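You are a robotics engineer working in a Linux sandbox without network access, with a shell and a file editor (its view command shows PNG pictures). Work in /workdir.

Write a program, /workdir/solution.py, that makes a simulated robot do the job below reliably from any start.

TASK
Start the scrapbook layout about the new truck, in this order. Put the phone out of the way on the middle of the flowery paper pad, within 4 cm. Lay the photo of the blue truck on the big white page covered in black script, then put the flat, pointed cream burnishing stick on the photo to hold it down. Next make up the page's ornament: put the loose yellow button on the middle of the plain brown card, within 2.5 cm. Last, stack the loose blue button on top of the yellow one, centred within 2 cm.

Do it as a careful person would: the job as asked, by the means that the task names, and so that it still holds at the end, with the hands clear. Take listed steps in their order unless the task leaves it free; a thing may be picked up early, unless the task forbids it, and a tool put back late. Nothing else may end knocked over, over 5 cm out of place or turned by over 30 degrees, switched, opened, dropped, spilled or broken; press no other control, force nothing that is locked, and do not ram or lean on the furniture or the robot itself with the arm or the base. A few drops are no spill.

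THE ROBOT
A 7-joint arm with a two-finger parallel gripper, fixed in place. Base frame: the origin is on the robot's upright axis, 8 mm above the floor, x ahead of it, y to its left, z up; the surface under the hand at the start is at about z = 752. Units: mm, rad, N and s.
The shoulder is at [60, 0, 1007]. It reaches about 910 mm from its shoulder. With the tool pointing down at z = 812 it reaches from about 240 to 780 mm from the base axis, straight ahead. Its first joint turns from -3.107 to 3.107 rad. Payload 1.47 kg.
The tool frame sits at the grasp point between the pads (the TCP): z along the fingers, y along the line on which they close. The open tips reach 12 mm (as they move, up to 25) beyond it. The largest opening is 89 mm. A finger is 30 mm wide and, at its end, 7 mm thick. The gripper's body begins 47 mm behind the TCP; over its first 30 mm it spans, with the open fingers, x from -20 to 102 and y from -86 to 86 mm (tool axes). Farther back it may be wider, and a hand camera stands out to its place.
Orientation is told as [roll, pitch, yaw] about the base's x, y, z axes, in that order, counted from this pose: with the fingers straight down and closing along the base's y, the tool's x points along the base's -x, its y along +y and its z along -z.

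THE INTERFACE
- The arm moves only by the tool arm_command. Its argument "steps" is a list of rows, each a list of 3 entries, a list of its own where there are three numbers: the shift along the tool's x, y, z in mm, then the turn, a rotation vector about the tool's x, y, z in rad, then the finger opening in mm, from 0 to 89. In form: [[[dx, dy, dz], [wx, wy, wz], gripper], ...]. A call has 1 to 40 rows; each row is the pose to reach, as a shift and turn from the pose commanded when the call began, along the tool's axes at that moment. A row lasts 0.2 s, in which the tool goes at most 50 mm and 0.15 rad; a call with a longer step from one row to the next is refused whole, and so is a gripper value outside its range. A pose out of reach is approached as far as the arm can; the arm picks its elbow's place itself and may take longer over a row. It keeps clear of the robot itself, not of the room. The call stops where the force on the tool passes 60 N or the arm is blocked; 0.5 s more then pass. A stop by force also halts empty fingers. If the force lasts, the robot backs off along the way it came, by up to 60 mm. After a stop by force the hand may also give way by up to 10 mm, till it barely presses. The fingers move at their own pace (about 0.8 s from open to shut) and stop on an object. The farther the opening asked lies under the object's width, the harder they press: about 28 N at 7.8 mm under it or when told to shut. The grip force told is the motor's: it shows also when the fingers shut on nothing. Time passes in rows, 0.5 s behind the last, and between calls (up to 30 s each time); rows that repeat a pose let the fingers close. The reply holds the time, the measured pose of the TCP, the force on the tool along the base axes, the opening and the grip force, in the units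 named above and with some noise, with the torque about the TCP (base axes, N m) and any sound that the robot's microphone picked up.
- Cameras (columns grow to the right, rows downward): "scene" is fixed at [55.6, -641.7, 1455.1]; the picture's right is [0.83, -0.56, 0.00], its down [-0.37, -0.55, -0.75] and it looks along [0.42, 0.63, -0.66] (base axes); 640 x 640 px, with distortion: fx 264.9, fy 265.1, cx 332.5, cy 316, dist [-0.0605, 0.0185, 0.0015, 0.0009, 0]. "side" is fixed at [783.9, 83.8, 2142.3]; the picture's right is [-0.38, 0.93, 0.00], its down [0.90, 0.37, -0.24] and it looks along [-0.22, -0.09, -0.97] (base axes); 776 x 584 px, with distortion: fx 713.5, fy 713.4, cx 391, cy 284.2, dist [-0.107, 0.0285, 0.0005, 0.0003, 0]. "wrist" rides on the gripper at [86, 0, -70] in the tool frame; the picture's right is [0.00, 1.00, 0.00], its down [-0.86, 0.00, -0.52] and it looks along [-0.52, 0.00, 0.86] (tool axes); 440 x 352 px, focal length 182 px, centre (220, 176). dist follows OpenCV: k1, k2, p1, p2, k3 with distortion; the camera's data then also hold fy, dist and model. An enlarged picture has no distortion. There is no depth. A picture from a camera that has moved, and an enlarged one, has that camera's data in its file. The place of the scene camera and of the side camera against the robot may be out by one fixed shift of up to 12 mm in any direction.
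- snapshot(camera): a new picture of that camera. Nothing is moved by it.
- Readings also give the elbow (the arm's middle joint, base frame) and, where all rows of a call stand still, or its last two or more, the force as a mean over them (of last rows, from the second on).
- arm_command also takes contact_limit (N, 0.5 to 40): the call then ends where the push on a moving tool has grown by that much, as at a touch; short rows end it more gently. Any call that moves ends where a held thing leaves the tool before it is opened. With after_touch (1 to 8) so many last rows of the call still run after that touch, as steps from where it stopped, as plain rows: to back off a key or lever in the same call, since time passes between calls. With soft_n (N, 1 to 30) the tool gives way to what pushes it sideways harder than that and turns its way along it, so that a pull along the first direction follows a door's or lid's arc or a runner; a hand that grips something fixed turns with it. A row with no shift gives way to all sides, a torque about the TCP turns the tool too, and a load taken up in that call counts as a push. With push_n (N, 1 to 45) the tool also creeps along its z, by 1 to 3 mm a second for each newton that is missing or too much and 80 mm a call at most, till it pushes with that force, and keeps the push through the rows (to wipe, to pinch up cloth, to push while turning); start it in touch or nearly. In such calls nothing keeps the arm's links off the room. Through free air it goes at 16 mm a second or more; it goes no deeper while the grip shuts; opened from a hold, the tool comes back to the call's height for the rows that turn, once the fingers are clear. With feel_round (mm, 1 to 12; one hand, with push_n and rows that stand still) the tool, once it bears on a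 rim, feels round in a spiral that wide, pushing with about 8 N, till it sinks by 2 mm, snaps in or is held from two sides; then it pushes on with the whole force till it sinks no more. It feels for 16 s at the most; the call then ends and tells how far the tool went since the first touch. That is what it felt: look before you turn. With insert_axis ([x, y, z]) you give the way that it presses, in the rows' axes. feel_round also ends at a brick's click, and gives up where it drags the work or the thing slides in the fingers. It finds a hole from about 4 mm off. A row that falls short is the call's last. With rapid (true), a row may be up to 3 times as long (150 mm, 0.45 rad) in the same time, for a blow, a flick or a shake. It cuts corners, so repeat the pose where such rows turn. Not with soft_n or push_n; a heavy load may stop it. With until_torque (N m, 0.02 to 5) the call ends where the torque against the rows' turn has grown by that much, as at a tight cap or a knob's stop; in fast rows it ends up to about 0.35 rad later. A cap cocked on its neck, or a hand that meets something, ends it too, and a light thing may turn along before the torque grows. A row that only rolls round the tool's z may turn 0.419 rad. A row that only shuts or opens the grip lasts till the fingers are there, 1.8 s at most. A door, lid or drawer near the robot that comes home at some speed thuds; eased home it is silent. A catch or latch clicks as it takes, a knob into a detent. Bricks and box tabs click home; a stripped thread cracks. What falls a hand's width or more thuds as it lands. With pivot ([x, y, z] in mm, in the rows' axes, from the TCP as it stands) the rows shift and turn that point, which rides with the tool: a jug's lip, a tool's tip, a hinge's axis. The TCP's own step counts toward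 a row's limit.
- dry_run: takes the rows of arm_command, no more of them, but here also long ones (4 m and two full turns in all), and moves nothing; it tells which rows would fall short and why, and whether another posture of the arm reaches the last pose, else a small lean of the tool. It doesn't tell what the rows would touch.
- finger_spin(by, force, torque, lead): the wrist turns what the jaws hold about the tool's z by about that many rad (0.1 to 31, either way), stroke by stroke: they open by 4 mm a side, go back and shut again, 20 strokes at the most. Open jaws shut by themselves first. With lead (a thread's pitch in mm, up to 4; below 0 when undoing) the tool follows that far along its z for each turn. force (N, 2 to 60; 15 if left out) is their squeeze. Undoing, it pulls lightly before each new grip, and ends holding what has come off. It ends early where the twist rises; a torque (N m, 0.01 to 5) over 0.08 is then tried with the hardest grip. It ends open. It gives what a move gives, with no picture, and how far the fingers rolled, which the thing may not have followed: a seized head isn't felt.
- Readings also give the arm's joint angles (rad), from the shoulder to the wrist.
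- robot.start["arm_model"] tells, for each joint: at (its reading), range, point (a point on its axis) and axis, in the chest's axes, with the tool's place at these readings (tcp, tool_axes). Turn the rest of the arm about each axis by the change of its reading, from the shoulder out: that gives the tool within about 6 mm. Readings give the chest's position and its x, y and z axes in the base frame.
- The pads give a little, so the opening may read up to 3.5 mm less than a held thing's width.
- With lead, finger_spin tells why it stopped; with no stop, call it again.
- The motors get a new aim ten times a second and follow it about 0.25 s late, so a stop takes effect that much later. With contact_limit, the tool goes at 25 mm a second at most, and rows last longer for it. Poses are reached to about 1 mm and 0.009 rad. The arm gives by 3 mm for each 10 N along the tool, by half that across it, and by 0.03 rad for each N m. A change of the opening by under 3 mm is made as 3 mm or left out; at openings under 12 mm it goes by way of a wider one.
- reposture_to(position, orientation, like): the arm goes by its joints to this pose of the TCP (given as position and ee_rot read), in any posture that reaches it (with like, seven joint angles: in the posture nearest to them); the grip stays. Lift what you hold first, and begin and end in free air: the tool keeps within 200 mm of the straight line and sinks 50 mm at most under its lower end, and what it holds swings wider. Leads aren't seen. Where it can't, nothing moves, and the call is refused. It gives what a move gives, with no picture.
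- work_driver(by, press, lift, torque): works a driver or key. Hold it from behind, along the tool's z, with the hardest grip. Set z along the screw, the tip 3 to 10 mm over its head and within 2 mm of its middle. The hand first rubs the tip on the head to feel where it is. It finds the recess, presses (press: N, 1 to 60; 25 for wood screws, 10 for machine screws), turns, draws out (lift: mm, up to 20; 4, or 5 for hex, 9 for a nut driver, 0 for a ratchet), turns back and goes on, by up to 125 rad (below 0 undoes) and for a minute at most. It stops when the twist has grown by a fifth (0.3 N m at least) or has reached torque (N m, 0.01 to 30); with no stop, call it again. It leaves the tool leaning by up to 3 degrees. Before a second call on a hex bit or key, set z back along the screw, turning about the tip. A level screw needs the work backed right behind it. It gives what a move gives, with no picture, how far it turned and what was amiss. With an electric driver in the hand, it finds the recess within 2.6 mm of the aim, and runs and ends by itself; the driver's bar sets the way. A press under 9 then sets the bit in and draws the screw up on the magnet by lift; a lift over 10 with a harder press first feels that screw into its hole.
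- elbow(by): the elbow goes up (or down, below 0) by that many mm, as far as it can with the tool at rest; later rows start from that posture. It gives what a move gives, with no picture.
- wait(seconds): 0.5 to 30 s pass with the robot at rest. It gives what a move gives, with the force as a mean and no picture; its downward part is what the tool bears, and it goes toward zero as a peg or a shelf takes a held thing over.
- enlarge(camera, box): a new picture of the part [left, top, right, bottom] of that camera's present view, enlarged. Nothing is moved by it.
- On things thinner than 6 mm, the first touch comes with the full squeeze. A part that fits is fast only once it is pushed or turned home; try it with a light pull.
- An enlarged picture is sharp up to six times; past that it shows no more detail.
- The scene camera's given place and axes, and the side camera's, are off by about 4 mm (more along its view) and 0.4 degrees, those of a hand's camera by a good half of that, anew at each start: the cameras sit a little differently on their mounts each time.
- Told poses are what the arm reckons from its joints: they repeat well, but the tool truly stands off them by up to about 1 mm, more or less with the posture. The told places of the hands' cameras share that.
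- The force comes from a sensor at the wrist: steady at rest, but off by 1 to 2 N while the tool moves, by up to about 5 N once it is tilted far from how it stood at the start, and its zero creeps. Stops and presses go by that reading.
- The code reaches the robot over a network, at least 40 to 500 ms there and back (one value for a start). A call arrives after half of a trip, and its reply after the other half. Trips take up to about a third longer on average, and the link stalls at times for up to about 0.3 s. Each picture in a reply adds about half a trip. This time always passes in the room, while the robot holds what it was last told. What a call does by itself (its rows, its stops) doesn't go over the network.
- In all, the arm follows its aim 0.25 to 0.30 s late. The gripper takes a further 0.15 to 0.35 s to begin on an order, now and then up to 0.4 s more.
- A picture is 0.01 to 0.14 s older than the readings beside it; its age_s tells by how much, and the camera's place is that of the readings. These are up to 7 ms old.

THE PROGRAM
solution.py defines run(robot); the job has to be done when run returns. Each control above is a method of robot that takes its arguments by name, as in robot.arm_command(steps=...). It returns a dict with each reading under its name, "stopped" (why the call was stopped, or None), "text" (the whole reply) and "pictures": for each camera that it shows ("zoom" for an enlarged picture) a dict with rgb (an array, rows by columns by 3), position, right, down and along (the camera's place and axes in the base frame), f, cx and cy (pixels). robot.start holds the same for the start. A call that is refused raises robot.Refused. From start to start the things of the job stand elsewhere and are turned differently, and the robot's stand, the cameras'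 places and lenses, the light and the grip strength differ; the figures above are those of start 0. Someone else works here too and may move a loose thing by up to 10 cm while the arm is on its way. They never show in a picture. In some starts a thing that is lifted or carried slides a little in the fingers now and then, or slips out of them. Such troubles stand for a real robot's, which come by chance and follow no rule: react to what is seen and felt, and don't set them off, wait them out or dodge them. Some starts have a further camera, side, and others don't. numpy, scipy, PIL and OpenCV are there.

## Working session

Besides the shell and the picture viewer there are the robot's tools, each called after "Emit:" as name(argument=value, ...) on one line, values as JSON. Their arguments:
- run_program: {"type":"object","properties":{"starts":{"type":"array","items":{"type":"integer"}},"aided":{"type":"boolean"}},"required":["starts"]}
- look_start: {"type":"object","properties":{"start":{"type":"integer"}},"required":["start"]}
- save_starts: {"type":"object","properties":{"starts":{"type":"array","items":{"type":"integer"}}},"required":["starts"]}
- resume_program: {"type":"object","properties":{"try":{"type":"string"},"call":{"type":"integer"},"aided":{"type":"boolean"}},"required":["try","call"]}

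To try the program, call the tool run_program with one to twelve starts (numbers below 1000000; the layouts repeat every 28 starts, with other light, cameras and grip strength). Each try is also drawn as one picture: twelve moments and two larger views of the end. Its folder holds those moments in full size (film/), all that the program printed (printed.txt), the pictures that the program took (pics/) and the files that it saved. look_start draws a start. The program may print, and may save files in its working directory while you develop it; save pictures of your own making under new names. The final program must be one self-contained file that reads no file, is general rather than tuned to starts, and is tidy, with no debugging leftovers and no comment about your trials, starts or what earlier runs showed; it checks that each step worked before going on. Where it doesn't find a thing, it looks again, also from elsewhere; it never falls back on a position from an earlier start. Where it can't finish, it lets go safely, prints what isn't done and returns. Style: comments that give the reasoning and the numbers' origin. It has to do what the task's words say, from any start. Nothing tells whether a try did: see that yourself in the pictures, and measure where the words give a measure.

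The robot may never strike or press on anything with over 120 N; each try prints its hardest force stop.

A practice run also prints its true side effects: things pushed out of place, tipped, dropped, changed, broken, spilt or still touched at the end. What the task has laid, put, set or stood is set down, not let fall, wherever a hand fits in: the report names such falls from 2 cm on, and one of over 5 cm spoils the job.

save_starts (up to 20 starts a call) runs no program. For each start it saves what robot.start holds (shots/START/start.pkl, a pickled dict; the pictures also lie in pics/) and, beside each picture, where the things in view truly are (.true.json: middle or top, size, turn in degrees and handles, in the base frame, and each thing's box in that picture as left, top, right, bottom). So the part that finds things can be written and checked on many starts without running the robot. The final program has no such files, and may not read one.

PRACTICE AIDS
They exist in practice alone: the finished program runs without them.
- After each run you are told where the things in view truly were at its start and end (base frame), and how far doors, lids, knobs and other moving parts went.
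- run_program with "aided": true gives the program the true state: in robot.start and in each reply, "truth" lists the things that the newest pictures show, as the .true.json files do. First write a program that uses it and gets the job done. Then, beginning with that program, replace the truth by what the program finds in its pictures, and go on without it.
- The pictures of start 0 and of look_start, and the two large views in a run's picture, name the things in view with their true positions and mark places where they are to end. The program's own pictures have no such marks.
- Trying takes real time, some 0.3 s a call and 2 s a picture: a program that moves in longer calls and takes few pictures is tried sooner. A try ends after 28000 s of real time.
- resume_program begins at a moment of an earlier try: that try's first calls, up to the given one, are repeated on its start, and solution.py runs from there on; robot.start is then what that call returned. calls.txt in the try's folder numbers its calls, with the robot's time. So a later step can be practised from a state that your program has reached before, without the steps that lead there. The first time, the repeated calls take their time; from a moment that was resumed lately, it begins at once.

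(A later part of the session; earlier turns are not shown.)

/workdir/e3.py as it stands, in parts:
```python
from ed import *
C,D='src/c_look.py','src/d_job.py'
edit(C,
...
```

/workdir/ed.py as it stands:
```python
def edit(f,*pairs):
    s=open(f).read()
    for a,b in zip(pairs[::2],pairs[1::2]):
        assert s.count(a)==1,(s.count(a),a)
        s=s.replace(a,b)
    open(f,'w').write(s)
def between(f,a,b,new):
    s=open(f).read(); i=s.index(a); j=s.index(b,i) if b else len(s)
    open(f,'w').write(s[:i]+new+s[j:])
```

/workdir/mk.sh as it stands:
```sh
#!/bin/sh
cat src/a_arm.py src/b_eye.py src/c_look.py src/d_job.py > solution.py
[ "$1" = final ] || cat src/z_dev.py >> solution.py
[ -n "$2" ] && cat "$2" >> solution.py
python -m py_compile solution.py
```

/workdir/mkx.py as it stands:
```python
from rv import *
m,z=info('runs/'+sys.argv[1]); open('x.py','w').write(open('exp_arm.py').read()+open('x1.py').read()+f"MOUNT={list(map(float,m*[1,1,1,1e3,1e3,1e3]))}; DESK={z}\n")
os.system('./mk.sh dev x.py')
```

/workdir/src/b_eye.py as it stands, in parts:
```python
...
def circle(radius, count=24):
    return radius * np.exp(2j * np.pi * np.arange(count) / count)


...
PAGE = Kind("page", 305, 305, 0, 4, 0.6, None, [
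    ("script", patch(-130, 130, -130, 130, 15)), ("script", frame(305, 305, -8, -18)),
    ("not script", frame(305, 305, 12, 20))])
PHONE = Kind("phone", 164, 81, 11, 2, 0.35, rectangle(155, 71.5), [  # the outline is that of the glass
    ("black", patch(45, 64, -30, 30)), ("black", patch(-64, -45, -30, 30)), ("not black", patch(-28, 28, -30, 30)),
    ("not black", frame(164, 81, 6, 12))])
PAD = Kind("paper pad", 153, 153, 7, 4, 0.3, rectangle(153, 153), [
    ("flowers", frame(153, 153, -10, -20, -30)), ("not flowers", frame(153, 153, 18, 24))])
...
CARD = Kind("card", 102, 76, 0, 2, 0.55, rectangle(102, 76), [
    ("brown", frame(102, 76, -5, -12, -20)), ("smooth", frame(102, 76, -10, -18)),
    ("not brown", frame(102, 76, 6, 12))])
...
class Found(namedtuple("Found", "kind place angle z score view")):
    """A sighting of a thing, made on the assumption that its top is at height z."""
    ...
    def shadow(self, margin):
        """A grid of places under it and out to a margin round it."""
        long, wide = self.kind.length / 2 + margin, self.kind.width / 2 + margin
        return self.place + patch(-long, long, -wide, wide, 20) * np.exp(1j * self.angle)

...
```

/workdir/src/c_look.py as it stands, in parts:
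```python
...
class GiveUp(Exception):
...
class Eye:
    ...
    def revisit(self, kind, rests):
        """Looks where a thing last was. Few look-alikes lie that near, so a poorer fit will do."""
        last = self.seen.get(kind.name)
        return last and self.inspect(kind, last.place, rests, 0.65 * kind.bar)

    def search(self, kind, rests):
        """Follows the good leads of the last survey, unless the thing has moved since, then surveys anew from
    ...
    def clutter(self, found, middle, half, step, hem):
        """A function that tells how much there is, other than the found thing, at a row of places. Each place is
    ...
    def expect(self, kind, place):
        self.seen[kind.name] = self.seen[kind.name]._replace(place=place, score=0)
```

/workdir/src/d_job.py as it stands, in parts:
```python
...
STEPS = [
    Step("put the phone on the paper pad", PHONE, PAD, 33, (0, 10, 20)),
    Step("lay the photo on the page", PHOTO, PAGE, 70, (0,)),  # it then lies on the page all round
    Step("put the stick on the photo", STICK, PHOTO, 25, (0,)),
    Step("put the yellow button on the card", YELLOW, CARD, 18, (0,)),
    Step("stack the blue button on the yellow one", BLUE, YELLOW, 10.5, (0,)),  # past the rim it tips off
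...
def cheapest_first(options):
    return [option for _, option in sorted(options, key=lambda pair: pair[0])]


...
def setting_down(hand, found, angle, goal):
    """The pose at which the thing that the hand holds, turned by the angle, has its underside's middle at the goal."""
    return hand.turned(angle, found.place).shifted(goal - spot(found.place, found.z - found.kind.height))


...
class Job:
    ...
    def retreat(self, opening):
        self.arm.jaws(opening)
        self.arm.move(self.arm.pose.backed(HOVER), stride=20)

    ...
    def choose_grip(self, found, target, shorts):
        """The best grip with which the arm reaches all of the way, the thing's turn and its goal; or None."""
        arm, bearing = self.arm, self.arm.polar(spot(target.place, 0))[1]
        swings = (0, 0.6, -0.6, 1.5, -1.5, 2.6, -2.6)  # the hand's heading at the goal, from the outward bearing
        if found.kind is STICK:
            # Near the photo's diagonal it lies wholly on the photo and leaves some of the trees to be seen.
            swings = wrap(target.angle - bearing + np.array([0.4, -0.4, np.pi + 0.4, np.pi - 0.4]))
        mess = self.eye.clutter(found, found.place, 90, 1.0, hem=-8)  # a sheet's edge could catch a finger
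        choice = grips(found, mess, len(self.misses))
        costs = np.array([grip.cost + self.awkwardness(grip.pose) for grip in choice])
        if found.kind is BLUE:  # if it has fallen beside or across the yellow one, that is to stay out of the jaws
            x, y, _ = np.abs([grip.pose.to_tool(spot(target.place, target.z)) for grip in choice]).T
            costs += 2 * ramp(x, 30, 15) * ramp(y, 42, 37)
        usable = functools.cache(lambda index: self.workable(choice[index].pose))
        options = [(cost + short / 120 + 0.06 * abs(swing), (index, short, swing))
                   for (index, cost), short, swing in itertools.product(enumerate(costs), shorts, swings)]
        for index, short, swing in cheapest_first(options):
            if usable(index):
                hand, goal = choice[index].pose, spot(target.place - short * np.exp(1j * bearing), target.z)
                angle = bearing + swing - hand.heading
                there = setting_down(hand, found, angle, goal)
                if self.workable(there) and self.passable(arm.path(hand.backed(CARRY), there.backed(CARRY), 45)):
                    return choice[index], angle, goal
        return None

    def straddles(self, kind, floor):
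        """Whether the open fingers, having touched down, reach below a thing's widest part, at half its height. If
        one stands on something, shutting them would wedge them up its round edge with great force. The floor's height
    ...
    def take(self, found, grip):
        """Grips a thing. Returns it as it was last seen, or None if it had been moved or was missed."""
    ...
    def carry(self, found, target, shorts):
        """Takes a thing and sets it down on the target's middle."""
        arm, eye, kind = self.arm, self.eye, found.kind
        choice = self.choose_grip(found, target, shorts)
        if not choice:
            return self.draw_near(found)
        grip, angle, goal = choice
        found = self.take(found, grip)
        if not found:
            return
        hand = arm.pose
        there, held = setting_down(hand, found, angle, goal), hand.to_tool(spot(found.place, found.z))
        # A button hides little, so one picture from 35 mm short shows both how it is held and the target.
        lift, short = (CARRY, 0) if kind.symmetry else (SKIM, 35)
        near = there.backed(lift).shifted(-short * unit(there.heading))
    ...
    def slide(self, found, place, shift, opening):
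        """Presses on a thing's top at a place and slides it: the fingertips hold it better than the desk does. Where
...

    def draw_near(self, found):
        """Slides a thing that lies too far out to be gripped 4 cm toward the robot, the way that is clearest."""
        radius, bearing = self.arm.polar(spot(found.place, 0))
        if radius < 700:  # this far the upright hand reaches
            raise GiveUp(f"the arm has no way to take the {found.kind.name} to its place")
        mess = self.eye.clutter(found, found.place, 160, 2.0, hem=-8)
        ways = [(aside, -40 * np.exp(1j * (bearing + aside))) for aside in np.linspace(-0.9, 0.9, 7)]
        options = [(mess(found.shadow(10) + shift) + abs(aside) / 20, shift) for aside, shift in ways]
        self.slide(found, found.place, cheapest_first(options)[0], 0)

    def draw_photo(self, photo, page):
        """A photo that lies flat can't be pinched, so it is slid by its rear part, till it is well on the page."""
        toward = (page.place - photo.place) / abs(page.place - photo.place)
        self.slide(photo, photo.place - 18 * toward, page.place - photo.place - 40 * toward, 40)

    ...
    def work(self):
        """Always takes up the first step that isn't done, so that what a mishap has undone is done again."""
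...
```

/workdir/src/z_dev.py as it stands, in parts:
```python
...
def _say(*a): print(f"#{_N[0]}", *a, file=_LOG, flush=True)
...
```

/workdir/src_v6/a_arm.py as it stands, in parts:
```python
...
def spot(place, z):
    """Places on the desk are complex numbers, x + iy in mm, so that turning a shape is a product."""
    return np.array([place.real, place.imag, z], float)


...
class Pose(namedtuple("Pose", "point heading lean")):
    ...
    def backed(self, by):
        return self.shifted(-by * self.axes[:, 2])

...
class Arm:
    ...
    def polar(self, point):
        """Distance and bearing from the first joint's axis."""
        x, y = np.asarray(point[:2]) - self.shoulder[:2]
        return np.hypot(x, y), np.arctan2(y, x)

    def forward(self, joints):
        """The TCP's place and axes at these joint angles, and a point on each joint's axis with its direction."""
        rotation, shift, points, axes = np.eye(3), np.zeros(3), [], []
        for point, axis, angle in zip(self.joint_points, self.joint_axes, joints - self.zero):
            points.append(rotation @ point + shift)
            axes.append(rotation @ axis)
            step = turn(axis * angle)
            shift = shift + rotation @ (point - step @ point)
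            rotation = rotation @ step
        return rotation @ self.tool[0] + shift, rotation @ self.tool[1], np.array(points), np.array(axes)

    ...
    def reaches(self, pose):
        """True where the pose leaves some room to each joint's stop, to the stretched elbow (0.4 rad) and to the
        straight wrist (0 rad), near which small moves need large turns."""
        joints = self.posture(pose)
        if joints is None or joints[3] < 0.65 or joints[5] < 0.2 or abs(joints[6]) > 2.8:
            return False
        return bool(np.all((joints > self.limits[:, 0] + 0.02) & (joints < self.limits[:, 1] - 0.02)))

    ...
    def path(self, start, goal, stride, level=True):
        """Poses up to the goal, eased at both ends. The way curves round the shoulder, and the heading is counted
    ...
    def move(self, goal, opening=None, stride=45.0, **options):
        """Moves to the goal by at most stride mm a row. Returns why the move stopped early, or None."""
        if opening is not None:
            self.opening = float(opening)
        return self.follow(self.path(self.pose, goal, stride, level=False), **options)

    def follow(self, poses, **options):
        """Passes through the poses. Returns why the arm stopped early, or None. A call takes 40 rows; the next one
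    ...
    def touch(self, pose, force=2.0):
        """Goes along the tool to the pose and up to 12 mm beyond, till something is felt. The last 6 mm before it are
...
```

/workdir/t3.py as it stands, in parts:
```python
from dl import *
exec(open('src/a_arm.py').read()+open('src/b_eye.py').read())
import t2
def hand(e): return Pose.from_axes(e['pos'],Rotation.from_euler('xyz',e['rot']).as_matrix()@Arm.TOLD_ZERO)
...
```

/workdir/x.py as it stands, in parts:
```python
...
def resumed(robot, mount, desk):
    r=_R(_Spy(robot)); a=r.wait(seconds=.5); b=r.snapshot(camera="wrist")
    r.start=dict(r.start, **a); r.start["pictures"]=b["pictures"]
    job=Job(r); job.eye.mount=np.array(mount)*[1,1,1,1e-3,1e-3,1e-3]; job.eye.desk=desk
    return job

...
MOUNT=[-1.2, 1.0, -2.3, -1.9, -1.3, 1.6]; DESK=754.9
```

```bash
cd /workdir && head -40 runs/046_start79/log.txt | cut -c1-190
```

```text
#1    truth phone [721.0, 261.0, 767.0] -69.0 0
#1    truth paper pad [722.0, 262.0, 758.0] 176.0 0
#1    truth truck photo [440.0, -170.0, 755.0]  
#1    truth script scrapbook page [438.0, -164.0, 755.0]  
#1    truth paper burnisher [441.0, -168.0, 758.0] -20.0 0
#1    truth button [864.0, -3.0, 756.0] 46.0 0
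#1    truth kraft card [297.0, 284.0, 755.0]  
#1    truth button [533.0, 125.0, 756.0] -39.0 0
#5 spy yellow button 793,63 110 [0] -> <yellow button 863.5,-2.5 a0 z758.9 s0.96> 
#7 spy yellow button 863,-2 110 [0] -> <yellow button 863.6,-2.2 a0 z758.9 s0.97> 
#7 choose_grip <yellow button 863.6,-2.2 a0 z758.9 s0.97> <card 297.0,284.0 a4 z754.9 s1.00> [0] -> None 
#11 touch P(866,-2,787.4 h-0.00 l0.45,-0.00) -> None at P(868,-2,786.4 h-0.00 l0.45,-0.01) low 757.8 w 0.0
#12    truth button [836.0, -3.0, 756.0] 47.0 0
#12 MOVE P(828,-2,786.4 h-0.00 l0.45,-0.01) None err 9.1 [0.007, 1.021, -0.016, 1.192, 0.014, 0.461, -0.005] 0.0
#13 jaws 0 -> None 
#14    truth button [829.0, -3.0, 756.0] 46.0 0
#14 MOVE P(812,-2,835.2 h-0.00 l0.47,-0.01) None err 10.8 [0.01, 0.845, -0.017, 1.382, 0.014, 0.466, -0.003] 0.0
#14 slide <yellow button 863.6,-2.2 a0 z758.9 s0.97> 864,-2 -40,0 0 -> None 
#14 carry <yellow button 863.6,-2.2 a0 z758.9 s0.97> <card 297.0,284.0 a4 z754.9 s1.00> [0] -> None 
#17 spy yellow button 864,-2 110 [0] -> <yellow button 829.0,-2.5 a0 z758.9 s0.97> 
#19 spy yellow button 829,-3 110 [0] -> <yellow button 828.8,-2.3 a0 z758.9 s0.96> 
#19 choose_grip <yellow button 828.8,-2.3 a0 z758.9 s0.96> <card 297.0,284.0 a4 z754.9 s1.00> [0] -> [G(P(831,-2,783.4 h0.00 l0.30,0.00) c3.12) 1.5 [297.0 284.0 754.9]] 
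#22 spy yellow button 829,-2 15 [0.0] -> <yellow button 829.0,-2.3 a0 z758.9 s0.95> 
#24 touch P(831,-2,782.5 h0.00 l0.30,0.00) -> None at P(832,-2,782.3 h-0.00 l0.30,-0.00) low 754.6 w 37.6
#24 straddles yellow button 754.9 -> True 
#26 jaws 18.5 -> None 
#26 take <yellow button 828.8,-2.3 a0 z758.9 s0.96> G(P(831,-2,783.4 h0.00 l0.30,0.00) c3.12) -> <yellow button 828.9,-2.3 a0 z758.7 s0.95> 
#27    truth button [825.0, -4.0, 767.0] 46.0 0
#27 way yellow button 23 23 19 15 10 10 18 25 25 25 25 25 25 26 26 26 26 26 26 26 26 26 26 26 26 26 26 26 26 26 26 26 26 26 26 26 26 26 26 26 26 26 26 26 26 26 26 26 26 26
#28    truth button [361.0, 230.0, 782.0] 118.0 0
#29    truth button [294.0, 245.0, 783.0] 131.0 0
#30 spy yellow button 294,246 6 [26.4] -> <yellow button 292.6,246.7 a0 z785.3 s0.01> 
#30 in_hand yellow button [-9.8 0.0 22.5] -> None 
#30 spy card 297,284 110 [0.0]  -> <card 297.0,284.4 a4 z754.9 s0.70> 
#31    truth button [298.0, 281.0, 769.0] 131.0 0
#32    truth button [297.0, 282.0, 762.0] 131.0 0
#33    truth button [297.0, 284.0, 757.0] 131.0 0
#33 touch P(297,287,783.3 h1.47 l0.03,0.30) -> None at P(297,287,783.7 h1.47 l0.03,0.30) low 755.2 w 21.6
#35    truth button [299.0, 283.0, 757.0] 132.0 0
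#35    truth kraft card [299.0, 284.0, 755.0]  
```

```bash
cd /workdir && export OMP_NUM_THREADS=1 && cat > x1.py <<'E'

def run(robot):
    job=resumed(robot,MOUNT,DESK); arm,eye=job.arm,job.eye
    for k,p,a in ((PAGE,439-167j,.03),(PAD,722+262j,0),(PHONE,478-271j,.68)):
        eye.seen[k.name]=Found(k,p,a,eye.desk+k.height,1,None)
    del STEPS[1:]
    for far,ang in ((70,1.3),(100,0.0)):
        ph=eye.revisit(PHONE,(0,7))
        tgt=Found(CARD,(760 if ang else 800)-160j,0,eye.desk,1,None)
        grip,_,goal=job.choose_grip(ph,tgt,(0,))
        ph=job.take(ph,grip); hand=arm.pose
        there=setting_down(hand,ph,-0.22+ang-hand.heading,goal)
        arm.move(hand.backed(50)); arm.follow(arm.path(arm.pose,there.backed(50),25)); arm.touch(there); job.retreat(89)
        eye.expect(PHONE,tgt.place); ph=eye.revisit(PHONE,(0,)) or eye.search(PHONE,(0,))
        job.slide(ph,ph.place,far*np.exp(-0.22j),50)
        eye.expect(PHONE,ph.place+far); _say("CASE",far)
        job.work()
        print(job.attempts)
E
python mkx.py 045_start79
```

```text
(no output)
```

Emit:
resume_program(try="045_start79", call=26, aided=true)

```text
start 79: the program crashed; ended at 424 s after 157 calls; force stops 0; side effects: none; picture: runs/047_start79/film.png
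truly, at the start (base frame, mm): phone middle [477.0, -271.0, 760.0], turned -51.0 degrees; paper pad middle [722.0, 262.0, 758.0], turned 176.0 degrees; truck photo middle [402.0, 77.0, 766.0], its own corners [[326.0, 127.0, 765.0], [326.0, 26.0, 765.0], [479.0, 26.0, 765.0], [478.0, 128.0, 765.0]], 100% lying open; script scrapbook page middle [438.0, -164.0, 755.0], its own corners [[281.0, -16.0, 755.0], [290.0, -321.0, 755.0], [595.0, -312.0, 755.0], [585.0, -7.0, 755.0]], 100% lying open; paper burnisher middle [209.0, 276.0, 757.0], turned 90.0 degrees; button middle [793.0, 62.0, 756.0], turned 42.0 degrees; kraft card middle [297.0, 284.0, 755.0], its own corners [[244.0, 318.0, 755.0], [249.0, 242.0, 755.0], [351.0, 250.0, 755.0], [345.0, 326.0, 755.0]], 100% lying open; button middle [533.0, 125.0, 756.0], turned -39.0 degrees; embossing crank middle [483.0, 448.0, 878.0], turned to 0.0 degrees (shut 0.0, open 1440.0); road trip stamp middle [243.0, 459.0, 767.0], turned -82.0 degrees; pink dotted paper middle [461.0, 257.0, 755.0], its own corners [[375.0, 323.0, 755.0], [395.0, 172.0, 755.0], [546.0, 192.0, 755.0], [527.0, 343.0, 755.0]], 100% lying open; green sprig paper middle [467.0, 265.0, 755.0], its own corners [[387.0, 338.0, 755.0], [394.0, 186.0, 755.0], [546.0, 193.0, 755.0], [540.0, 345.0, 755.0]], 100% lying open; yellow check paper middle [472.0, 274.0, 755.0], its own corners [[400.0, 353.0, 755.0], [393.0, 201.0, 755.0], [545.0, 194.0, 755.0], [552.0, 346.0, 755.0]], 100% lying open; love it stamp middle [241.0, 521.0, 767.0], turned -88.0 degrees; embossing folder's lid middle [374.0, 551.0, 792.0], turned to -0.0 degrees (shut 0.0, open 110.0); embossing folder middle [378.0, 551.0, 787.0], slid to 0.0 (shut 0.0, open 200.0)
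truly, at the end (base frame, mm): phone middle [779.0, -99.0, 760.0], turned -13.0 degrees; paper pad middle [722.0, 262.0, 758.0], turned 176.0 degrees; truck photo middle [402.0, 77.0, 766.0], its own corners [[326.0, 127.0, 765.0], [326.0, 26.0, 765.0], [479.0, 26.0, 765.0], [478.0, 128.0, 765.0]], 100% lying open; script scrapbook page middle [438.0, -164.0, 755.0], its own corners [[281.0, -16.0, 755.0], [290.0, -321.0, 755.0], [595.0, -311.0, 755.0], [585.0, -7.0, 755.0]], 100% lying open; paper burnisher middle [209.0, 276.0, 757.0], turned 90.0 degrees; button middle [793.0, 62.0, 756.0], turned 42.0 degrees; kraft card middle [297.0, 284.0, 755.0], its own corners [[244.0, 318.0, 755.0], [249.0, 242.0, 755.0], [351.0, 250.0, 755.0], [345.0, 326.0, 755.0]], 100% lying open; button middle [533.0, 125.0, 756.0], turned -39.0 degrees; stamp cleaning pad lid middle [708.0, -100.0, 766.0], turned -102.0 degrees; stamp cleaning pad middle [708.0, -100.0, 760.0], turned -102.0 degrees; teal ink pad lid middle [710.0, -11.0, 766.0], turned -89.0 degrees; teal ink pad middle [710.0, -11.0, 760.0], turned -89.0 degrees; black ink pad lid middle [707.0, 84.0, 766.0], turned -89.0 degrees; black ink pad middle [707.0, 84.0, 760.0], turned -89.0 degrees; journaling pen middle [689.0, -266.0, 759.0], turned -86.0 degrees; stylus middle [745.0, -265.0, 758.0], turned -83.0 degrees
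truly, parts that move: embossing crank turns from 0 (shut) to 1440 (open) degrees: 0 at the start, 0 to 0 on the way, 0 at the end; embossing folder's lid turns from 0 (shut) to 110 (open) degrees: -0 at the start, -0 to -0 on the way, -0 at the end; embossing folder slides from 0 (shut) to 200 (open) mm: 0 at the start, 0 to 0 on the way, 0 at the end; volume down key slides from 0 (shut) to 1 (open) mm: -0 at the start, -0 to -0 on the way, -0 at the end; volume up key slides from 0 (shut) to 1 (open) mm: -0 at the start, -0 to -0 on the way, -0 at the end; phone side key slides from 0 (shut) to 1 (open) mm: -0 at the start, -0 to -0 on the way, -0 at the end; paper pad's cover turns from 0 (shut) to 180 (open) degrees: -0 at the start, -0 to -0 on the way, -0 at the end
Traceback (most recent call last):
  File "solution.py", line 1292, in run
    job.work()
    ~~~~~~~~^^
  File "solution.py", line 1222, in g
    r = f(self, *a, **k)
  File "solution.py", line 1171, in work
    raise GiveUp("twelve attempts failed")
<run_path>.GiveUp: twelve attempts failed
```

```bash
cd /workdir && cat runs/047_start79/log.txt | cut -c1-170 | grep -v "jaws\|carry\|straddles\|way"
```

```text
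#1    truth phone [477.0, -271.0, 760.0] -51.0 0
#1    truth paper pad [722.0, 262.0, 758.0] 176.0 0
#1    truth truck photo [402.0, 77.0, 766.0]  
#1    truth script scrapbook page [438.0, -164.0, 755.0]  
#1    truth paper burnisher [209.0, 276.0, 757.0] 90.0 0
#1    truth button [793.0, 62.0, 756.0] 42.0 0
#1    truth kraft card [297.0, 284.0, 755.0]  
#1    truth button [533.0, 125.0, 756.0] -39.0 0
#5 spy phone 478,-271 110 [0 7] -> <phone 478.2,-270.5 a39 z765.9 s0.80> 
#5 choose_grip <phone 478.2,-270.5 a39 z765.9 s0.80> <card 760.0,-160.0 a0 z754.9 s1.00> [0] -> [G(P(478,-271,770.8 h0.68 l0.04,0.03) c0.18) -0.9 [760.0 -160.0 754.9]] 
#8 spy phone 478,-271 15 [0.0] -> <phone 477.8,-271.2 a40 z765.9 s0.62> 
#10 touch P(478,-271,767.7 h0.69 l0.04,0.03) -> None at P(478,-272,768.3 h0.69 l0.04,0.03) low 755.2 w 88.7
#12 take <phone 478.2,-270.5 a39 z765.9 s0.80> G(P(478,-271,770.8 h0.68 l0.04,0.03) c0.18) -> <phone 478.0,-271.1 a40 z766.4 s0.62> 
#13    truth phone [475.0, -273.0, 810.0] -51.0 0
#14    truth phone [759.0, -164.0, 807.0] -28.0 0
#15    truth phone [760.0, -162.0, 775.0] -28.0 0
#16 touch P(760,-161,770.9 h1.08 l0.02,0.04) -> None at P(760,-162,789.2 h1.09 l0.03,0.04) low 773.1 w 80.8
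#17    truth phone [761.0, -162.0, 770.0] -26.0 11
#21 spy phone 760,-160 110 [0] -> <phone 761.3,-162.4 a64 z765.9 s0.79> 
#24    truth phone [763.0, -162.0, 770.0] -26.0 11
#25    truth phone [765.0, -162.0, 770.0] -25.0 11
#25 touch P(769,-164,792.1 h-0.23 l0.29,-0.07) -> None at P(766,-163,803.0 h-0.23 l0.30,-0.06) low 776.6 w 50.0
#26    truth phone [814.0, -171.0, 760.0] -13.0 0
#26 MOVE P(835,-178,803.0 h-0.23 l0.30,-0.06) None err 11.3 [-0.188, 1.379, -0.164, 0.438, 0.176, 1.026, -0.038] 50.0
#28 MOVE P(819,-174,844.2 h-0.23 l0.30,-0.07) None err 3.4 [-0.15, 1.101, -0.169, 0.813, 0.175, 0.935, -0.061] 50.0
#28 slide <phone 761.3,-162.4 a64 z765.9 s0.79> 761,-162 68,-15 50 -> None 
#28 CASE 70
#31 spy phone 831,-162 110 [0] -> <phone 814.5,-169.3 a77 z765.9 s0.80> 
#33 spy phone 815,-169 110 [0] -> <phone 814.5,-169.5 a77 z765.9 s0.82> 
#33 choose_grip <phone 814.5,-169.5 a77 z765.9 s0.82> <paper pad 722.0,262.0 a0 z761.9 s1.00> [0 10 20] -> None 
#37 touch P(821,-171,793.7 h-0.22 l0.29,-0.07) -> None at P(822,-170,793.4 h-0.22 l0.29,-0.06) low 765.6 w 0.0
#38    truth phone [801.0, -136.0, 760.0] -13.0 0
#38 MOVE P(805,-134,793.4 h-0.22 l0.29,-0.06) None err 3.7 [-0.093, 1.038, -0.145, 1.066, 0.154, 0.737, -0.026] 0.0
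#40    truth phone [795.0, -134.0, 760.0] -14.0 0
#40 MOVE P(792,-132,845.7 h-0.22 l0.30,-0.07) None err 5.8 [-0.075, 0.885, -0.154, 1.203, 0.145, 0.764, -0.026] 0.0
#40 slide <phone 814.5,-169.5 a77 z765.9 s0.82> 814,-169 -17,36 0 -> None 
#43 spy phone 814,-169 110 [0] -> <phone 796.3,-132.8 a76 z765.9 s0.81> 
#45 spy phone 796,-133 110 [0] -> <phone 796.1,-132.9 a76 z765.9 s0.81> 
#45 choose_grip <phone 796.1,-132.9 a76 z765.9 s0.81> <paper pad 722.0,262.0 a0 z761.9 s1.00> [0 10 20] -> None 
#49 touch P(803,-134,793.7 h-0.18 l0.30,-0.05) -> None at P(804,-134,793.3 h-0.17 l0.30,-0.05) low 765.5 w 0.0
#50    truth phone [780.0, -101.0, 760.0] -14.0 0
#50 MOVE P(785,-99,793.3 h-0.17 l0.30,-0.05) None err 3.8 [-0.049, 0.925, -0.126, 1.274, 0.129, 0.642, -0.026] 0.0
#52    truth phone [777.0, -99.0, 760.0] -13.0 0
#52 MOVE P(772,-98,845.7 h-0.17 l0.30,-0.05) None err 6.5 [-0.035, 0.782, -0.134, 1.381, 0.12, 0.686, -0.023] 0.0
#52 slide <phone 796.1,-132.9 a76 z765.9 s0.81> 796,-133 -19,35 0 -> None 
#55 spy phone 796,-133 110 [0] -> <phone 778.3,-97.5 a77 z765.9 s0.81> 
#57 spy phone 778,-97 110 [0] -> <phone 778.3,-97.7 a77 z765.9 s0.80> 
#57 choose_grip <phone 778.3,-97.7 a77 z765.9 s0.80> <paper pad 722.0,262.0 a0 z761.9 s1.00> [0 10 20] -> [G(P(778,-98,771.5 h1.34 l0.03,-0.01) c1.88) -1.0 [722.0 262.0 7
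#60 spy phone 778,-98 15 [0.0] -> <phone 777.6,-97.8 a77 z765.9 s0.68> 
#62 touch P(777,-98,768.5 h1.34 l0.03,-0.01) -> None at P(776,-98,783.3 h1.34 l0.02,-0.01) low 769.7 w 88.7
#64 miss P(777,-98,771.5 h1.34 l0.03,-0.01) 89.0 -> None 
#64 take <phone 778.3,-97.7 a77 z765.9 s0.80> G(P(778,-98,771.5 h1.34 l0.03,-0.01) c1.88) -> None 
#67 spy phone 778,-98 110 [0] -> <phone 777.5,-97.6 a77 z765.9 s0.80> 
#67 choose_grip <phone 777.5,-97.6 a77 z765.9 s0.80> <paper pad 722.0,262.0 a0 z761.9 s1.00> [0 10 20] -> [G(P(776,-97,778.4 h4.49 l0.18,-0.04) c0.31) -4.1 [722.0 262.0 7
#70 spy phone 778,-98 15 [0.0] -> <phone 778.3,-97.6 a76 z765.9 s0.74> 
#72 touch P(777,-97,776.0 h4.48 l0.18,-0.04) -> None at P(775,-97,790.8 h-1.80 l0.17,-0.04) low 769.7 w 88.7
#74 miss P(777,-97,778.4 h4.48 l0.18,-0.04) 89.0 -> None 
#74 take <phone 777.5,-97.6 a77 z765.9 s0.80> G(P(776,-97,778.4 h4.49 l0.18,-0.04) c0.31) -> None 
#77 spy phone 778,-98 110 [0] -> <phone 778.2,-97.4 a77 z765.9 s0.81> 
#77 choose_grip <phone 778.2,-97.4 a77 z765.9 s0.81> <paper pad 722.0,262.0 a0 z761.9 s1.00> [0 10 20] -> [G(P(776,-97,779.1 h1.35 l0.19,0.01) c0.36) -1.0 [722.0 262.0 76
#80 spy phone 778,-97 15 [0.0] -> <phone 778.6,-97.6 a77 z765.9 s0.75> 
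#82 touch P(777,-98,776.7 h1.35 l0.19,0.01) -> None at P(774,-98,790.9 h1.35 l0.18,0.02) low 769.3 w 88.7
#84 miss P(777,-98,779.1 h1.35 l0.19,0.01) 89.0 -> None 
#84 take <phone 778.2,-97.4 a77 z765.9 s0.81> G(P(776,-97,779.1 h1.35 l0.19,0.01) c0.36) -> None 
#87 spy phone 778,-97 110 [0] -> <phone 778.9,-97.4 a77 z765.9 s0.80> 
#87 choose_grip <phone 778.9,-97.4 a77 z765.9 s0.80> <paper pad 722.0,262.0 a0 z761.9 s1.00> [0 10 20] -> [G(P(779,-97,771.5 h1.35 l0.03,-0.01) c1.75) -1.0 [722.0 262.0 7
#90 spy phone 779,-97 15 [0.0] -> <phone 778.1,-97.7 a77 z765.9 s0.70> 
#92 touch P(778,-98,768.5 h1.35 l0.03,-0.01) -> None at P(777,-98,783.6 h1.35 l0.03,-0.00) low 769.8 w 88.7
#94 miss P(778,-98,771.5 h1.35 l0.03,-0.01) 89.0 -> None 
#94 take <phone 778.9,-97.4 a77 z765.9 s0.80> G(P(779,-97,771.5 h1.35 l0.03,-0.01) c1.75) -> None 
#97 spy phone 779,-97 110 [0] -> <phone 778.5,-97.2 a77 z765.9 s0.80> 
#97 choose_grip <phone 778.5,-97.2 a77 z765.9 s0.80> <paper pad 722.0,262.0 a0 z761.9 s1.00> [0 10 20] -> [G(P(777,-96,779.1 h4.49 l0.16,-0.09) c0.32) -4.1 [722.0 262.0 7
#100 spy phone 778,-97 15 [0.0] -> <phone 778.6,-98.2 a77 z765.9 s0.74> 
#102    truth phone [779.0, -99.0, 760.0] -13.0 0
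#102 touch P(777,-98,776.7 h4.49 l0.16,-0.09) -> None at P(775,-96,791.2 h-1.80 l0.17,-0.09) low 769.0 w 88.7
#104 miss P(777,-97,779.1 h4.49 l0.16,-0.09) 89.0 -> None 
#104 take <phone 778.5,-97.2 a77 z765.9 s0.80> G(P(777,-96,779.1 h4.49 l0.16,-0.09) c0.32) -> None 
#107 spy phone 778,-97 110 [0] -> <phone 778.8,-97.5 a78 z765.9 s0.80> 
#107 choose_grip <phone 778.8,-97.5 a78 z765.9 s0.80> <paper pad 722.0,262.0 a0 z761.9 s1.00> [0 10 20] -> [G(P(777,-98,779.1 h1.36 l0.19,0.01) c0.30) -1.0 [722.0 262.0 7
#110 spy phone 779,-98 15 [0.0] -> <phone 778.8,-97.7 a77 z765.9 s0.75> 
#112 touch P(777,-98,776.7 h1.35 l0.19,0.01) -> None at P(775,-98,791.1 h1.35 l0.18,0.01) low 769.4 w 88.7
#114 miss P(777,-98,779.1 h1.35 l0.19,0.01) 89.0 -> None 
#114 take <phone 778.8,-97.5 a78 z765.9 s0.80> G(P(777,-98,779.1 h1.36 l0.19,0.01) c0.30) -> None 
#117 spy phone 779,-98 110 [0] -> <phone 778.7,-97.4 a78 z765.9 s0.81> 
#117 choose_grip <phone 778.7,-97.4 a78 z765.9 s0.81> <paper pad 722.0,262.0 a0 z761.9 s1.00> [0 10 20] -> [G(P(778,-97,771.5 h1.36 l0.03,-0.01) c1.68) -1.0 [722.0 262.0 
#120 spy phone 779,-97 15 [0.0] -> <phone 779.0,-97.6 a77 z765.9 s0.68> 
#122 touch P(779,-98,768.5 h1.35 l0.03,-0.01) -> None at P(778,-98,783.4 h1.35 l0.03,-0.01) low 769.9 w 88.7
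#124 miss P(779,-98,771.5 h1.35 l0.03,-0.01) 89.0 -> None 
#124 take <phone 778.7,-97.4 a78 z765.9 s0.81> G(P(778,-97,771.5 h1.36 l0.03,-0.01) c1.68) -> None 
#127 spy phone 779,-97 110 [0] -> <phone 779.2,-97.6 a78 z765.9 s0.80> 
#127 choose_grip <phone 779.2,-97.6 a78 z765.9 s0.80> <paper pad 722.0,262.0 a0 z761.9 s1.00> [0 10 20] -> [G(P(778,-97,779.1 h4.50 l0.17,-0.09) c0.30) -4.1 [722.0 262.0 
#130 spy phone 779,-98 15 [0.0] -> <phone 779.3,-97.8 a77 z765.9 s0.74> 
#132 touch P(778,-97,776.7 h4.49 l0.16,-0.09) -> None at P(776,-96,791.1 h-1.79 l0.16,-0.09) low 769.1 w 88.7
#134 miss P(778,-97,779.1 h4.49 l0.16,-0.09) 89.0 -> None 
#134 take <phone 779.2,-97.6 a78 z765.9 s0.80> G(P(778,-97,779.1 h4.50 l0.17,-0.09) c0.30) -> None 
#137 spy phone 779,-98 110 [0] -> <phone 779.0,-97.4 a78 z765.9 s0.80> 
#137 choose_grip <phone 779.0,-97.4 a78 z765.9 s0.80> <paper pad 722.0,262.0 a0 z761.9 s1.00> [0 10 20] -> [G(P(777,-98,779.1 h1.35 l0.19,0.01) c0.30) -1.0 [722.0 262.0 7
#140 spy phone 779,-97 15 [0.0] -> <phone 779.3,-98.0 a77 z765.9 s0.75> 
#142 touch P(778,-98,776.7 h1.35 l0.19,0.01) -> None at P(775,-98,791.0 h1.35 l0.18,0.01) low 769.2 w 88.7
#144 miss P(777,-98,779.1 h1.35 l0.19,0.01) 89.0 -> None 
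#144 take <phone 779.0,-97.4 a78 z765.9 s0.80> G(P(777,-98,779.1 h1.35 l0.19,0.01) c0.30) -> None 
#147 spy phone 779,-97 110 [0] -> <phone 778.9,-97.6 a78 z765.9 s0.80> 
#147 choose_grip <phone 778.9,-97.6 a78 z765.9 s0.80> <paper pad 722.0,262.0 a0 z761.9 s1.00> [0 10 20] -> [G(P(779,-97,771.5 h1.36 l0.03,-0.01) c1.68) -1.0 [722.0 262.0 
#150 spy phone 779,-98 15 [0.0] -> <phone 779.1,-97.9 a77 z765.9 s0.68> 
#152 touch P(779,-98,768.5 h1.35 l0.03,-0.01) -> None at P(777,-98,783.3 h1.35 l0.03,-0.00) low 769.7 w 88.7
#154 miss P(779,-98,771.5 h1.35 l0.03,-0.01) 89.0 -> None 
#154 take <phone 778.9,-97.6 a78 z765.9 s0.80> G(P(779,-97,771.5 h1.36 l0.03,-0.01) c1.68) -> None 
#157 spy phone 779,-98 110 [0] -> <phone 779.3,-97.4 a78 z765.9 s0.81> 
```

```bash
cd /workdir && export OMP_NUM_THREADS=1 && python - <<'E'
from ed import *
f='src/d_job.py'
between(f,'    def draw_near(','    def draw_photo(','''    def coax(self, found):
        """Slides a thing that can't be gripped where it lies by 4 cm, away from clutter and toward easy reach."""
        mess = self.eye.clutter(found, found.place, 170, 2.0, hem=-8)
        options = [(mess(found.shadow(20) + shift) + self.arm.overreach(found.place + shift) / 400, shift)
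                   for shift in circle(40)]
        self.slide(found, found.place, cheapest_first(options)[0], 0)
        self.misses.clear()

''')
edit(f,'''                    return choice[index], angle, goal
        return None
''','''                    return choice[index], angle, goal
        if not arm.overreach(found.place):
            raise GiveUp(f"the {target.kind.name} is out of reach")
        return None
''',
'''        choice = self.choose_grip(found, target, shorts)
        if not choice:
            return self.draw_near(found)
''','''        choice = len(self.misses) < 3 and self.choose_grip(found, target, shorts)
        if not choice:
            return self.coax(found)
''')
edit('src/a_arm.py','''    def forward(self, joints):''','''    def overreach(self, place):
        """How far a place on the desk lies outside the ring that the upright hand reaches."""
        radius = self.polar(spot(place, 0))[0]
        return max(0, radius - 700, 230 - radius)

    def forward(self, joints):''')
E
awk 'length>120' src/[a-d]*.py
cat > x1.py <<'E'

def run(robot):
    job=resumed(robot,MOUNT,DESK); arm,eye=job.arm,job.eye
    for k,p,a in ((PAGE,439-167j,.03),(PAD,722+262j,0),(PHONE,778-98j,.68)):
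        eye.seen[k.name]=Found(k,p,a,eye.desk+k.height,1,None)
    del STEPS[1:]
    job.work()
    print(job.attempts)
E
python mkx.py 045_start79; sed -n 80,86p runs/047_start79/calls.txt; head -3 runs/047_start79/calls.txt
```

```text
80 178.9 s arm_command
81 179.3 s enlarge
82 181.8 s arm_command
83 182.2 s enlarge
84 186.9 s arm_command
85 188.1 s arm_command
86 188.4 s enlarge
1 1.0 s arm_command
2 4.6 s reposture_to
3 5.0 s snapshot
```

Emit:
resume_program(try="047_start79", call=90, aided=true)

```text
start 79: the program ran to its end; ended at 476 s after 118 calls; force stops 0; side effects: none; picture: runs/048_start79/film.png
truly, at the start (base frame, mm): phone middle [477.0, -271.0, 760.0], turned -51.0 degrees; paper pad middle [722.0, 262.0, 758.0], turned 176.0 degrees; truck photo middle [402.0, 77.0, 766.0], its own corners [[326.0, 127.0, 765.0], [326.0, 26.0, 765.0], [479.0, 26.0, 765.0], [478.0, 128.0, 765.0]], 100% lying open; script scrapbook page middle [438.0, -164.0, 755.0], its own corners [[281.0, -16.0, 755.0], [290.0, -321.0, 755.0], [595.0, -312.0, 755.0], [585.0, -7.0, 755.0]], 100% lying open; paper burnisher middle [209.0, 276.0, 757.0], turned 90.0 degrees; button middle [793.0, 62.0, 756.0], turned 42.0 degrees; kraft card middle [297.0, 284.0, 755.0], its own corners [[244.0, 318.0, 755.0], [249.0, 242.0, 755.0], [351.0, 250.0, 755.0], [345.0, 326.0, 755.0]], 100% lying open; button middle [533.0, 125.0, 756.0], turned -39.0 degrees; embossing crank middle [483.0, 448.0, 878.0], turned to 0.0 degrees (shut 0.0, open 1440.0); road trip stamp middle [243.0, 459.0, 767.0], turned -82.0 degrees; pink dotted paper middle [461.0, 257.0, 755.0], its own corners [[375.0, 323.0, 755.0], [395.0, 172.0, 755.0], [546.0, 192.0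, 755.0], [527.0, 343.0, 755.0]], 100% lying open; green sprig paper middle [467.0, 265.0, 755.0], its own corners [[387.0, 338.0, 755.0], [394.0, 186.0, 755.0], [546.0, 193.0, 755.0], [540.0, 345.0, 755.0]], 100% lying open; yellow check paper middle [472.0, 274.0, 755.0], its own corners [[400.0, 353.0, 755.0], [393.0, 201.0, 755.0], [545.0, 194.0, 755.0], [552.0, 346.0, 755.0]], 100% lying open; love it stamp middle [241.0, 521.0, 767.0], turned -88.0 degrees; embossing folder's lid middle [374.0, 551.0, 792.0], turned to -0.0 degrees (shut 0.0, open 110.0); embossing folder middle [378.0, 551.0, 787.0], slid to 0.0 (shut 0.0, open 200.0)
truly, at the end (base frame, mm): phone middle [722.0, 261.0, 767.0], turned -68.0 degrees; paper pad middle [722.0, 262.0, 758.0], turned 176.0 degrees; truck photo middle [402.0, 77.0, 766.0], its own corners [[326.0, 127.0, 765.0], [326.0, 26.0, 765.0], [479.0, 26.0, 765.0], [478.0, 128.0, 765.0]], 100% lying open; script scrapbook page middle [438.0, -164.0, 755.0], its own corners [[281.0, -16.0, 755.0], [290.0, -321.0, 755.0], [595.0, -311.0, 755.0], [585.0, -7.0, 755.0]], 100% lying open; paper burnisher middle [209.0, 276.0, 757.0], turned 90.0 degrees; button middle [793.0, 62.0, 756.0], turned 42.0 degrees; kraft card middle [297.0, 284.0, 755.0], its own corners [[244.0, 318.0, 755.0], [249.0, 242.0, 755.0], [351.0, 250.0, 755.0], [345.0, 326.0, 755.0]], 100% lying open; button middle [533.0, 125.0, 756.0], turned -39.0 degrees; paper pad's cover middle [722.0, 264.0, 761.0], turned to -0.0 degrees (shut 0.0, open 180.0); punch lever middle [687.0, 404.0, 791.0], turned to -0.0 degrees (shut 0.0, open 12.0); black ink pad lid middle [707.0, 84.0, 766.0], turned -89.0 degrees; black ink pad middle [707.0, 84.0, 760.0], turned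 -89.0 degrees; tag punch middle [679.0, 404.0, 769.0], turned -89.0 degrees; yellow check paper middle [472.0, 274.0, 755.0], its own corners [[400.0, 353.0, 755.0], [393.0, 201.0, 755.0], [545.0, 194.0, 755.0], [552.0, 346.0, 755.0]], 100% lying open; embossing crank middle [483.0, 448.0, 878.0], turned to 0.0 degrees (shut 0.0, open 1440.0); green sprig paper middle [467.0, 265.0, 755.0], its own corners [[387.0, 338.0, 755.0], [394.0, 186.0, 755.0], [546.0, 193.0, 755.0], [540.0, 345.0, 755.0]], 100% lying open
truly, parts that move: embossing crank turns from 0 (shut) to 1440 (open) degrees: 0 at the start, 0 to 0 on the way, 0 at the end; embossing folder's lid turns from 0 (shut) to 110 (open) degrees: -0 at the start, -0 to -0 on the way, -0 at the end; embossing folder slides from 0 (shut) to 200 (open) mm: 0 at the start, 0 to 0 on the way, 0 at the end; paper pad's cover turns from 0 (shut) to 180 (open) degrees: -0 at the start, -0 to -0 on the way, -0 at the end; punch lever turns from 0 (shut) to 12 (open) degrees: -0 at the start, -0 to -0 on the way, -0 at the end; volume down key slides from 0 (shut) to 1 (open) mm: -0 at the start, -0 to -0 on the way, -0 at the end; phone side key slides from 0 (shut) to 1 (open) mm: -0 at the start, -0 to -0 on the way, -0 at the end; volume up key slides from 0 (shut) to 1 (open) mm: -0 at the start, -0 to -0 on the way, -0 at the end
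Counter({'put the phone on the paper pad': 10})
```

```bash
cd /workdir && cat runs/048_start79/log.txt | cut -c1-130 | grep "truth phone\|slide\|miss\|touch"
```

```text
#1    truth phone [774.0, -99.0, 760.0] -16.0 0
#10 touch P(775,-99,769.1 h1.30 l0.04,0.14) -> None at P(774,-101,784.3 h1.30 l0.04,0.15) low 769.9 w 88.7
#12 miss P(775,-100,772.2 h1.30 l0.04,0.14) 89.0 -> None 
#20 touch P(774,-97,776.7 h4.45 l0.16,-0.10) -> None at P(772,-96,791.0 h-1.84 l0.16,-0.09) low 769.3 w 88.7
#22 miss P(773,-97,779.1 h4.45 l0.16,-0.10) 89.0 -> None 
#30 touch P(774,-98,776.7 h1.31 l0.19,0.00) -> None at P(771,-98,790.9 h1.31 l0.18,-0.00) low 769.3 w 88.7
#32 miss P(773,-98,779.1 h1.31 l0.19,0.00) 89.0 -> None 
#39 touch P(783,-98,793.7 h-0.13 l0.30,-0.04) -> None at P(782,-98,793.1 h-0.14 l0.30,-0.04) low 765.3 w 0.0
#40    truth phone [804.0, -73.0, 760.0] -14.0 0
#42 slide <phone 775.5,-97.3 a75 z765.9 s0.81> 776,-97 28,28 0 -> None 
#51 touch P(811,-73,793.7 h-0.10 l0.30,-0.03) -> None at P(811,-73,793.5 h-0.10 l0.30,-0.03) low 765.7 w 0.0
#52    truth phone [779.0, -100.0, 760.0] -15.0 0
#54    truth phone [774.0, -101.0, 760.0] -17.0 0
#54 slide <phone 803.5,-71.9 a76 z765.9 s0.81> 804,-72 -28,-28 0 -> None 
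#64 touch P(775,-101,769.1 h1.28 l0.04,0.14) -> None at P(774,-103,783.9 h1.28 l0.04,0.14) low 769.6 w 88.7
#66 miss P(774,-101,772.2 h1.28 l0.04,0.14) 89.0 -> None 
#74 touch P(774,-99,776.7 h4.43 l0.16,-0.10) -> None at P(772,-98,790.8 h-1.86 l0.16,-0.10) low 768.9 w 88.7
#76 miss P(774,-99,779.1 h4.43 l0.16,-0.10) 89.0 -> None 
#84 touch P(774,-100,776.7 h1.29 l0.19,-0.00) -> None at P(771,-100,791.0 h1.29 l0.18,-0.00) low 769.2 w 88.7
#86 miss P(773,-100,779.1 h1.29 l0.19,-0.00) 89.0 -> None 
#93    truth phone [776.0, -101.0, 760.0] -16.0 0
#93 touch P(783,-100,793.7 h-0.14 l0.30,-0.04) -> None at P(784,-100,793.5 h-0.14 l0.30,-0.04) low 765.7 w 0.0
#94    truth phone [797.0, -68.0, 760.0] -16.0 0
#96    truth phone [795.0, -66.0, 760.0] -16.0 0
#96 slide <phone 775.8,-99.2 a74 z765.9 s0.80> 776,-99 20,35 0 -> None 
#106 touch P(795,-67,773.2 h1.29 l0.13,0.36) -> None at P(795,-67,772.9 h1.30 l0.13,0.36) low 754.6 w 88.7
#109    truth phone [792.0, -76.0, 785.0] -16.0 0
#110    truth phone [713.0, 258.0, 792.0] -69.0 0
#111    truth phone [720.0, 260.0, 773.0] -69.0 0
#112    truth phone [723.0, 260.0, 767.0] -69.0 0
#112 touch P(720,261,783.0 h0.38 l0.37,0.11) -> None at P(721,261,782.4 h0.38 l0.37,0.11) low 761.3 w 81.3
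```

```bash
cd /workdir && cp -r src src_v7 && ./mk.sh dev && python -m pyflakes solution.py 2>/dev/null | head
```

```text
(no output)
```

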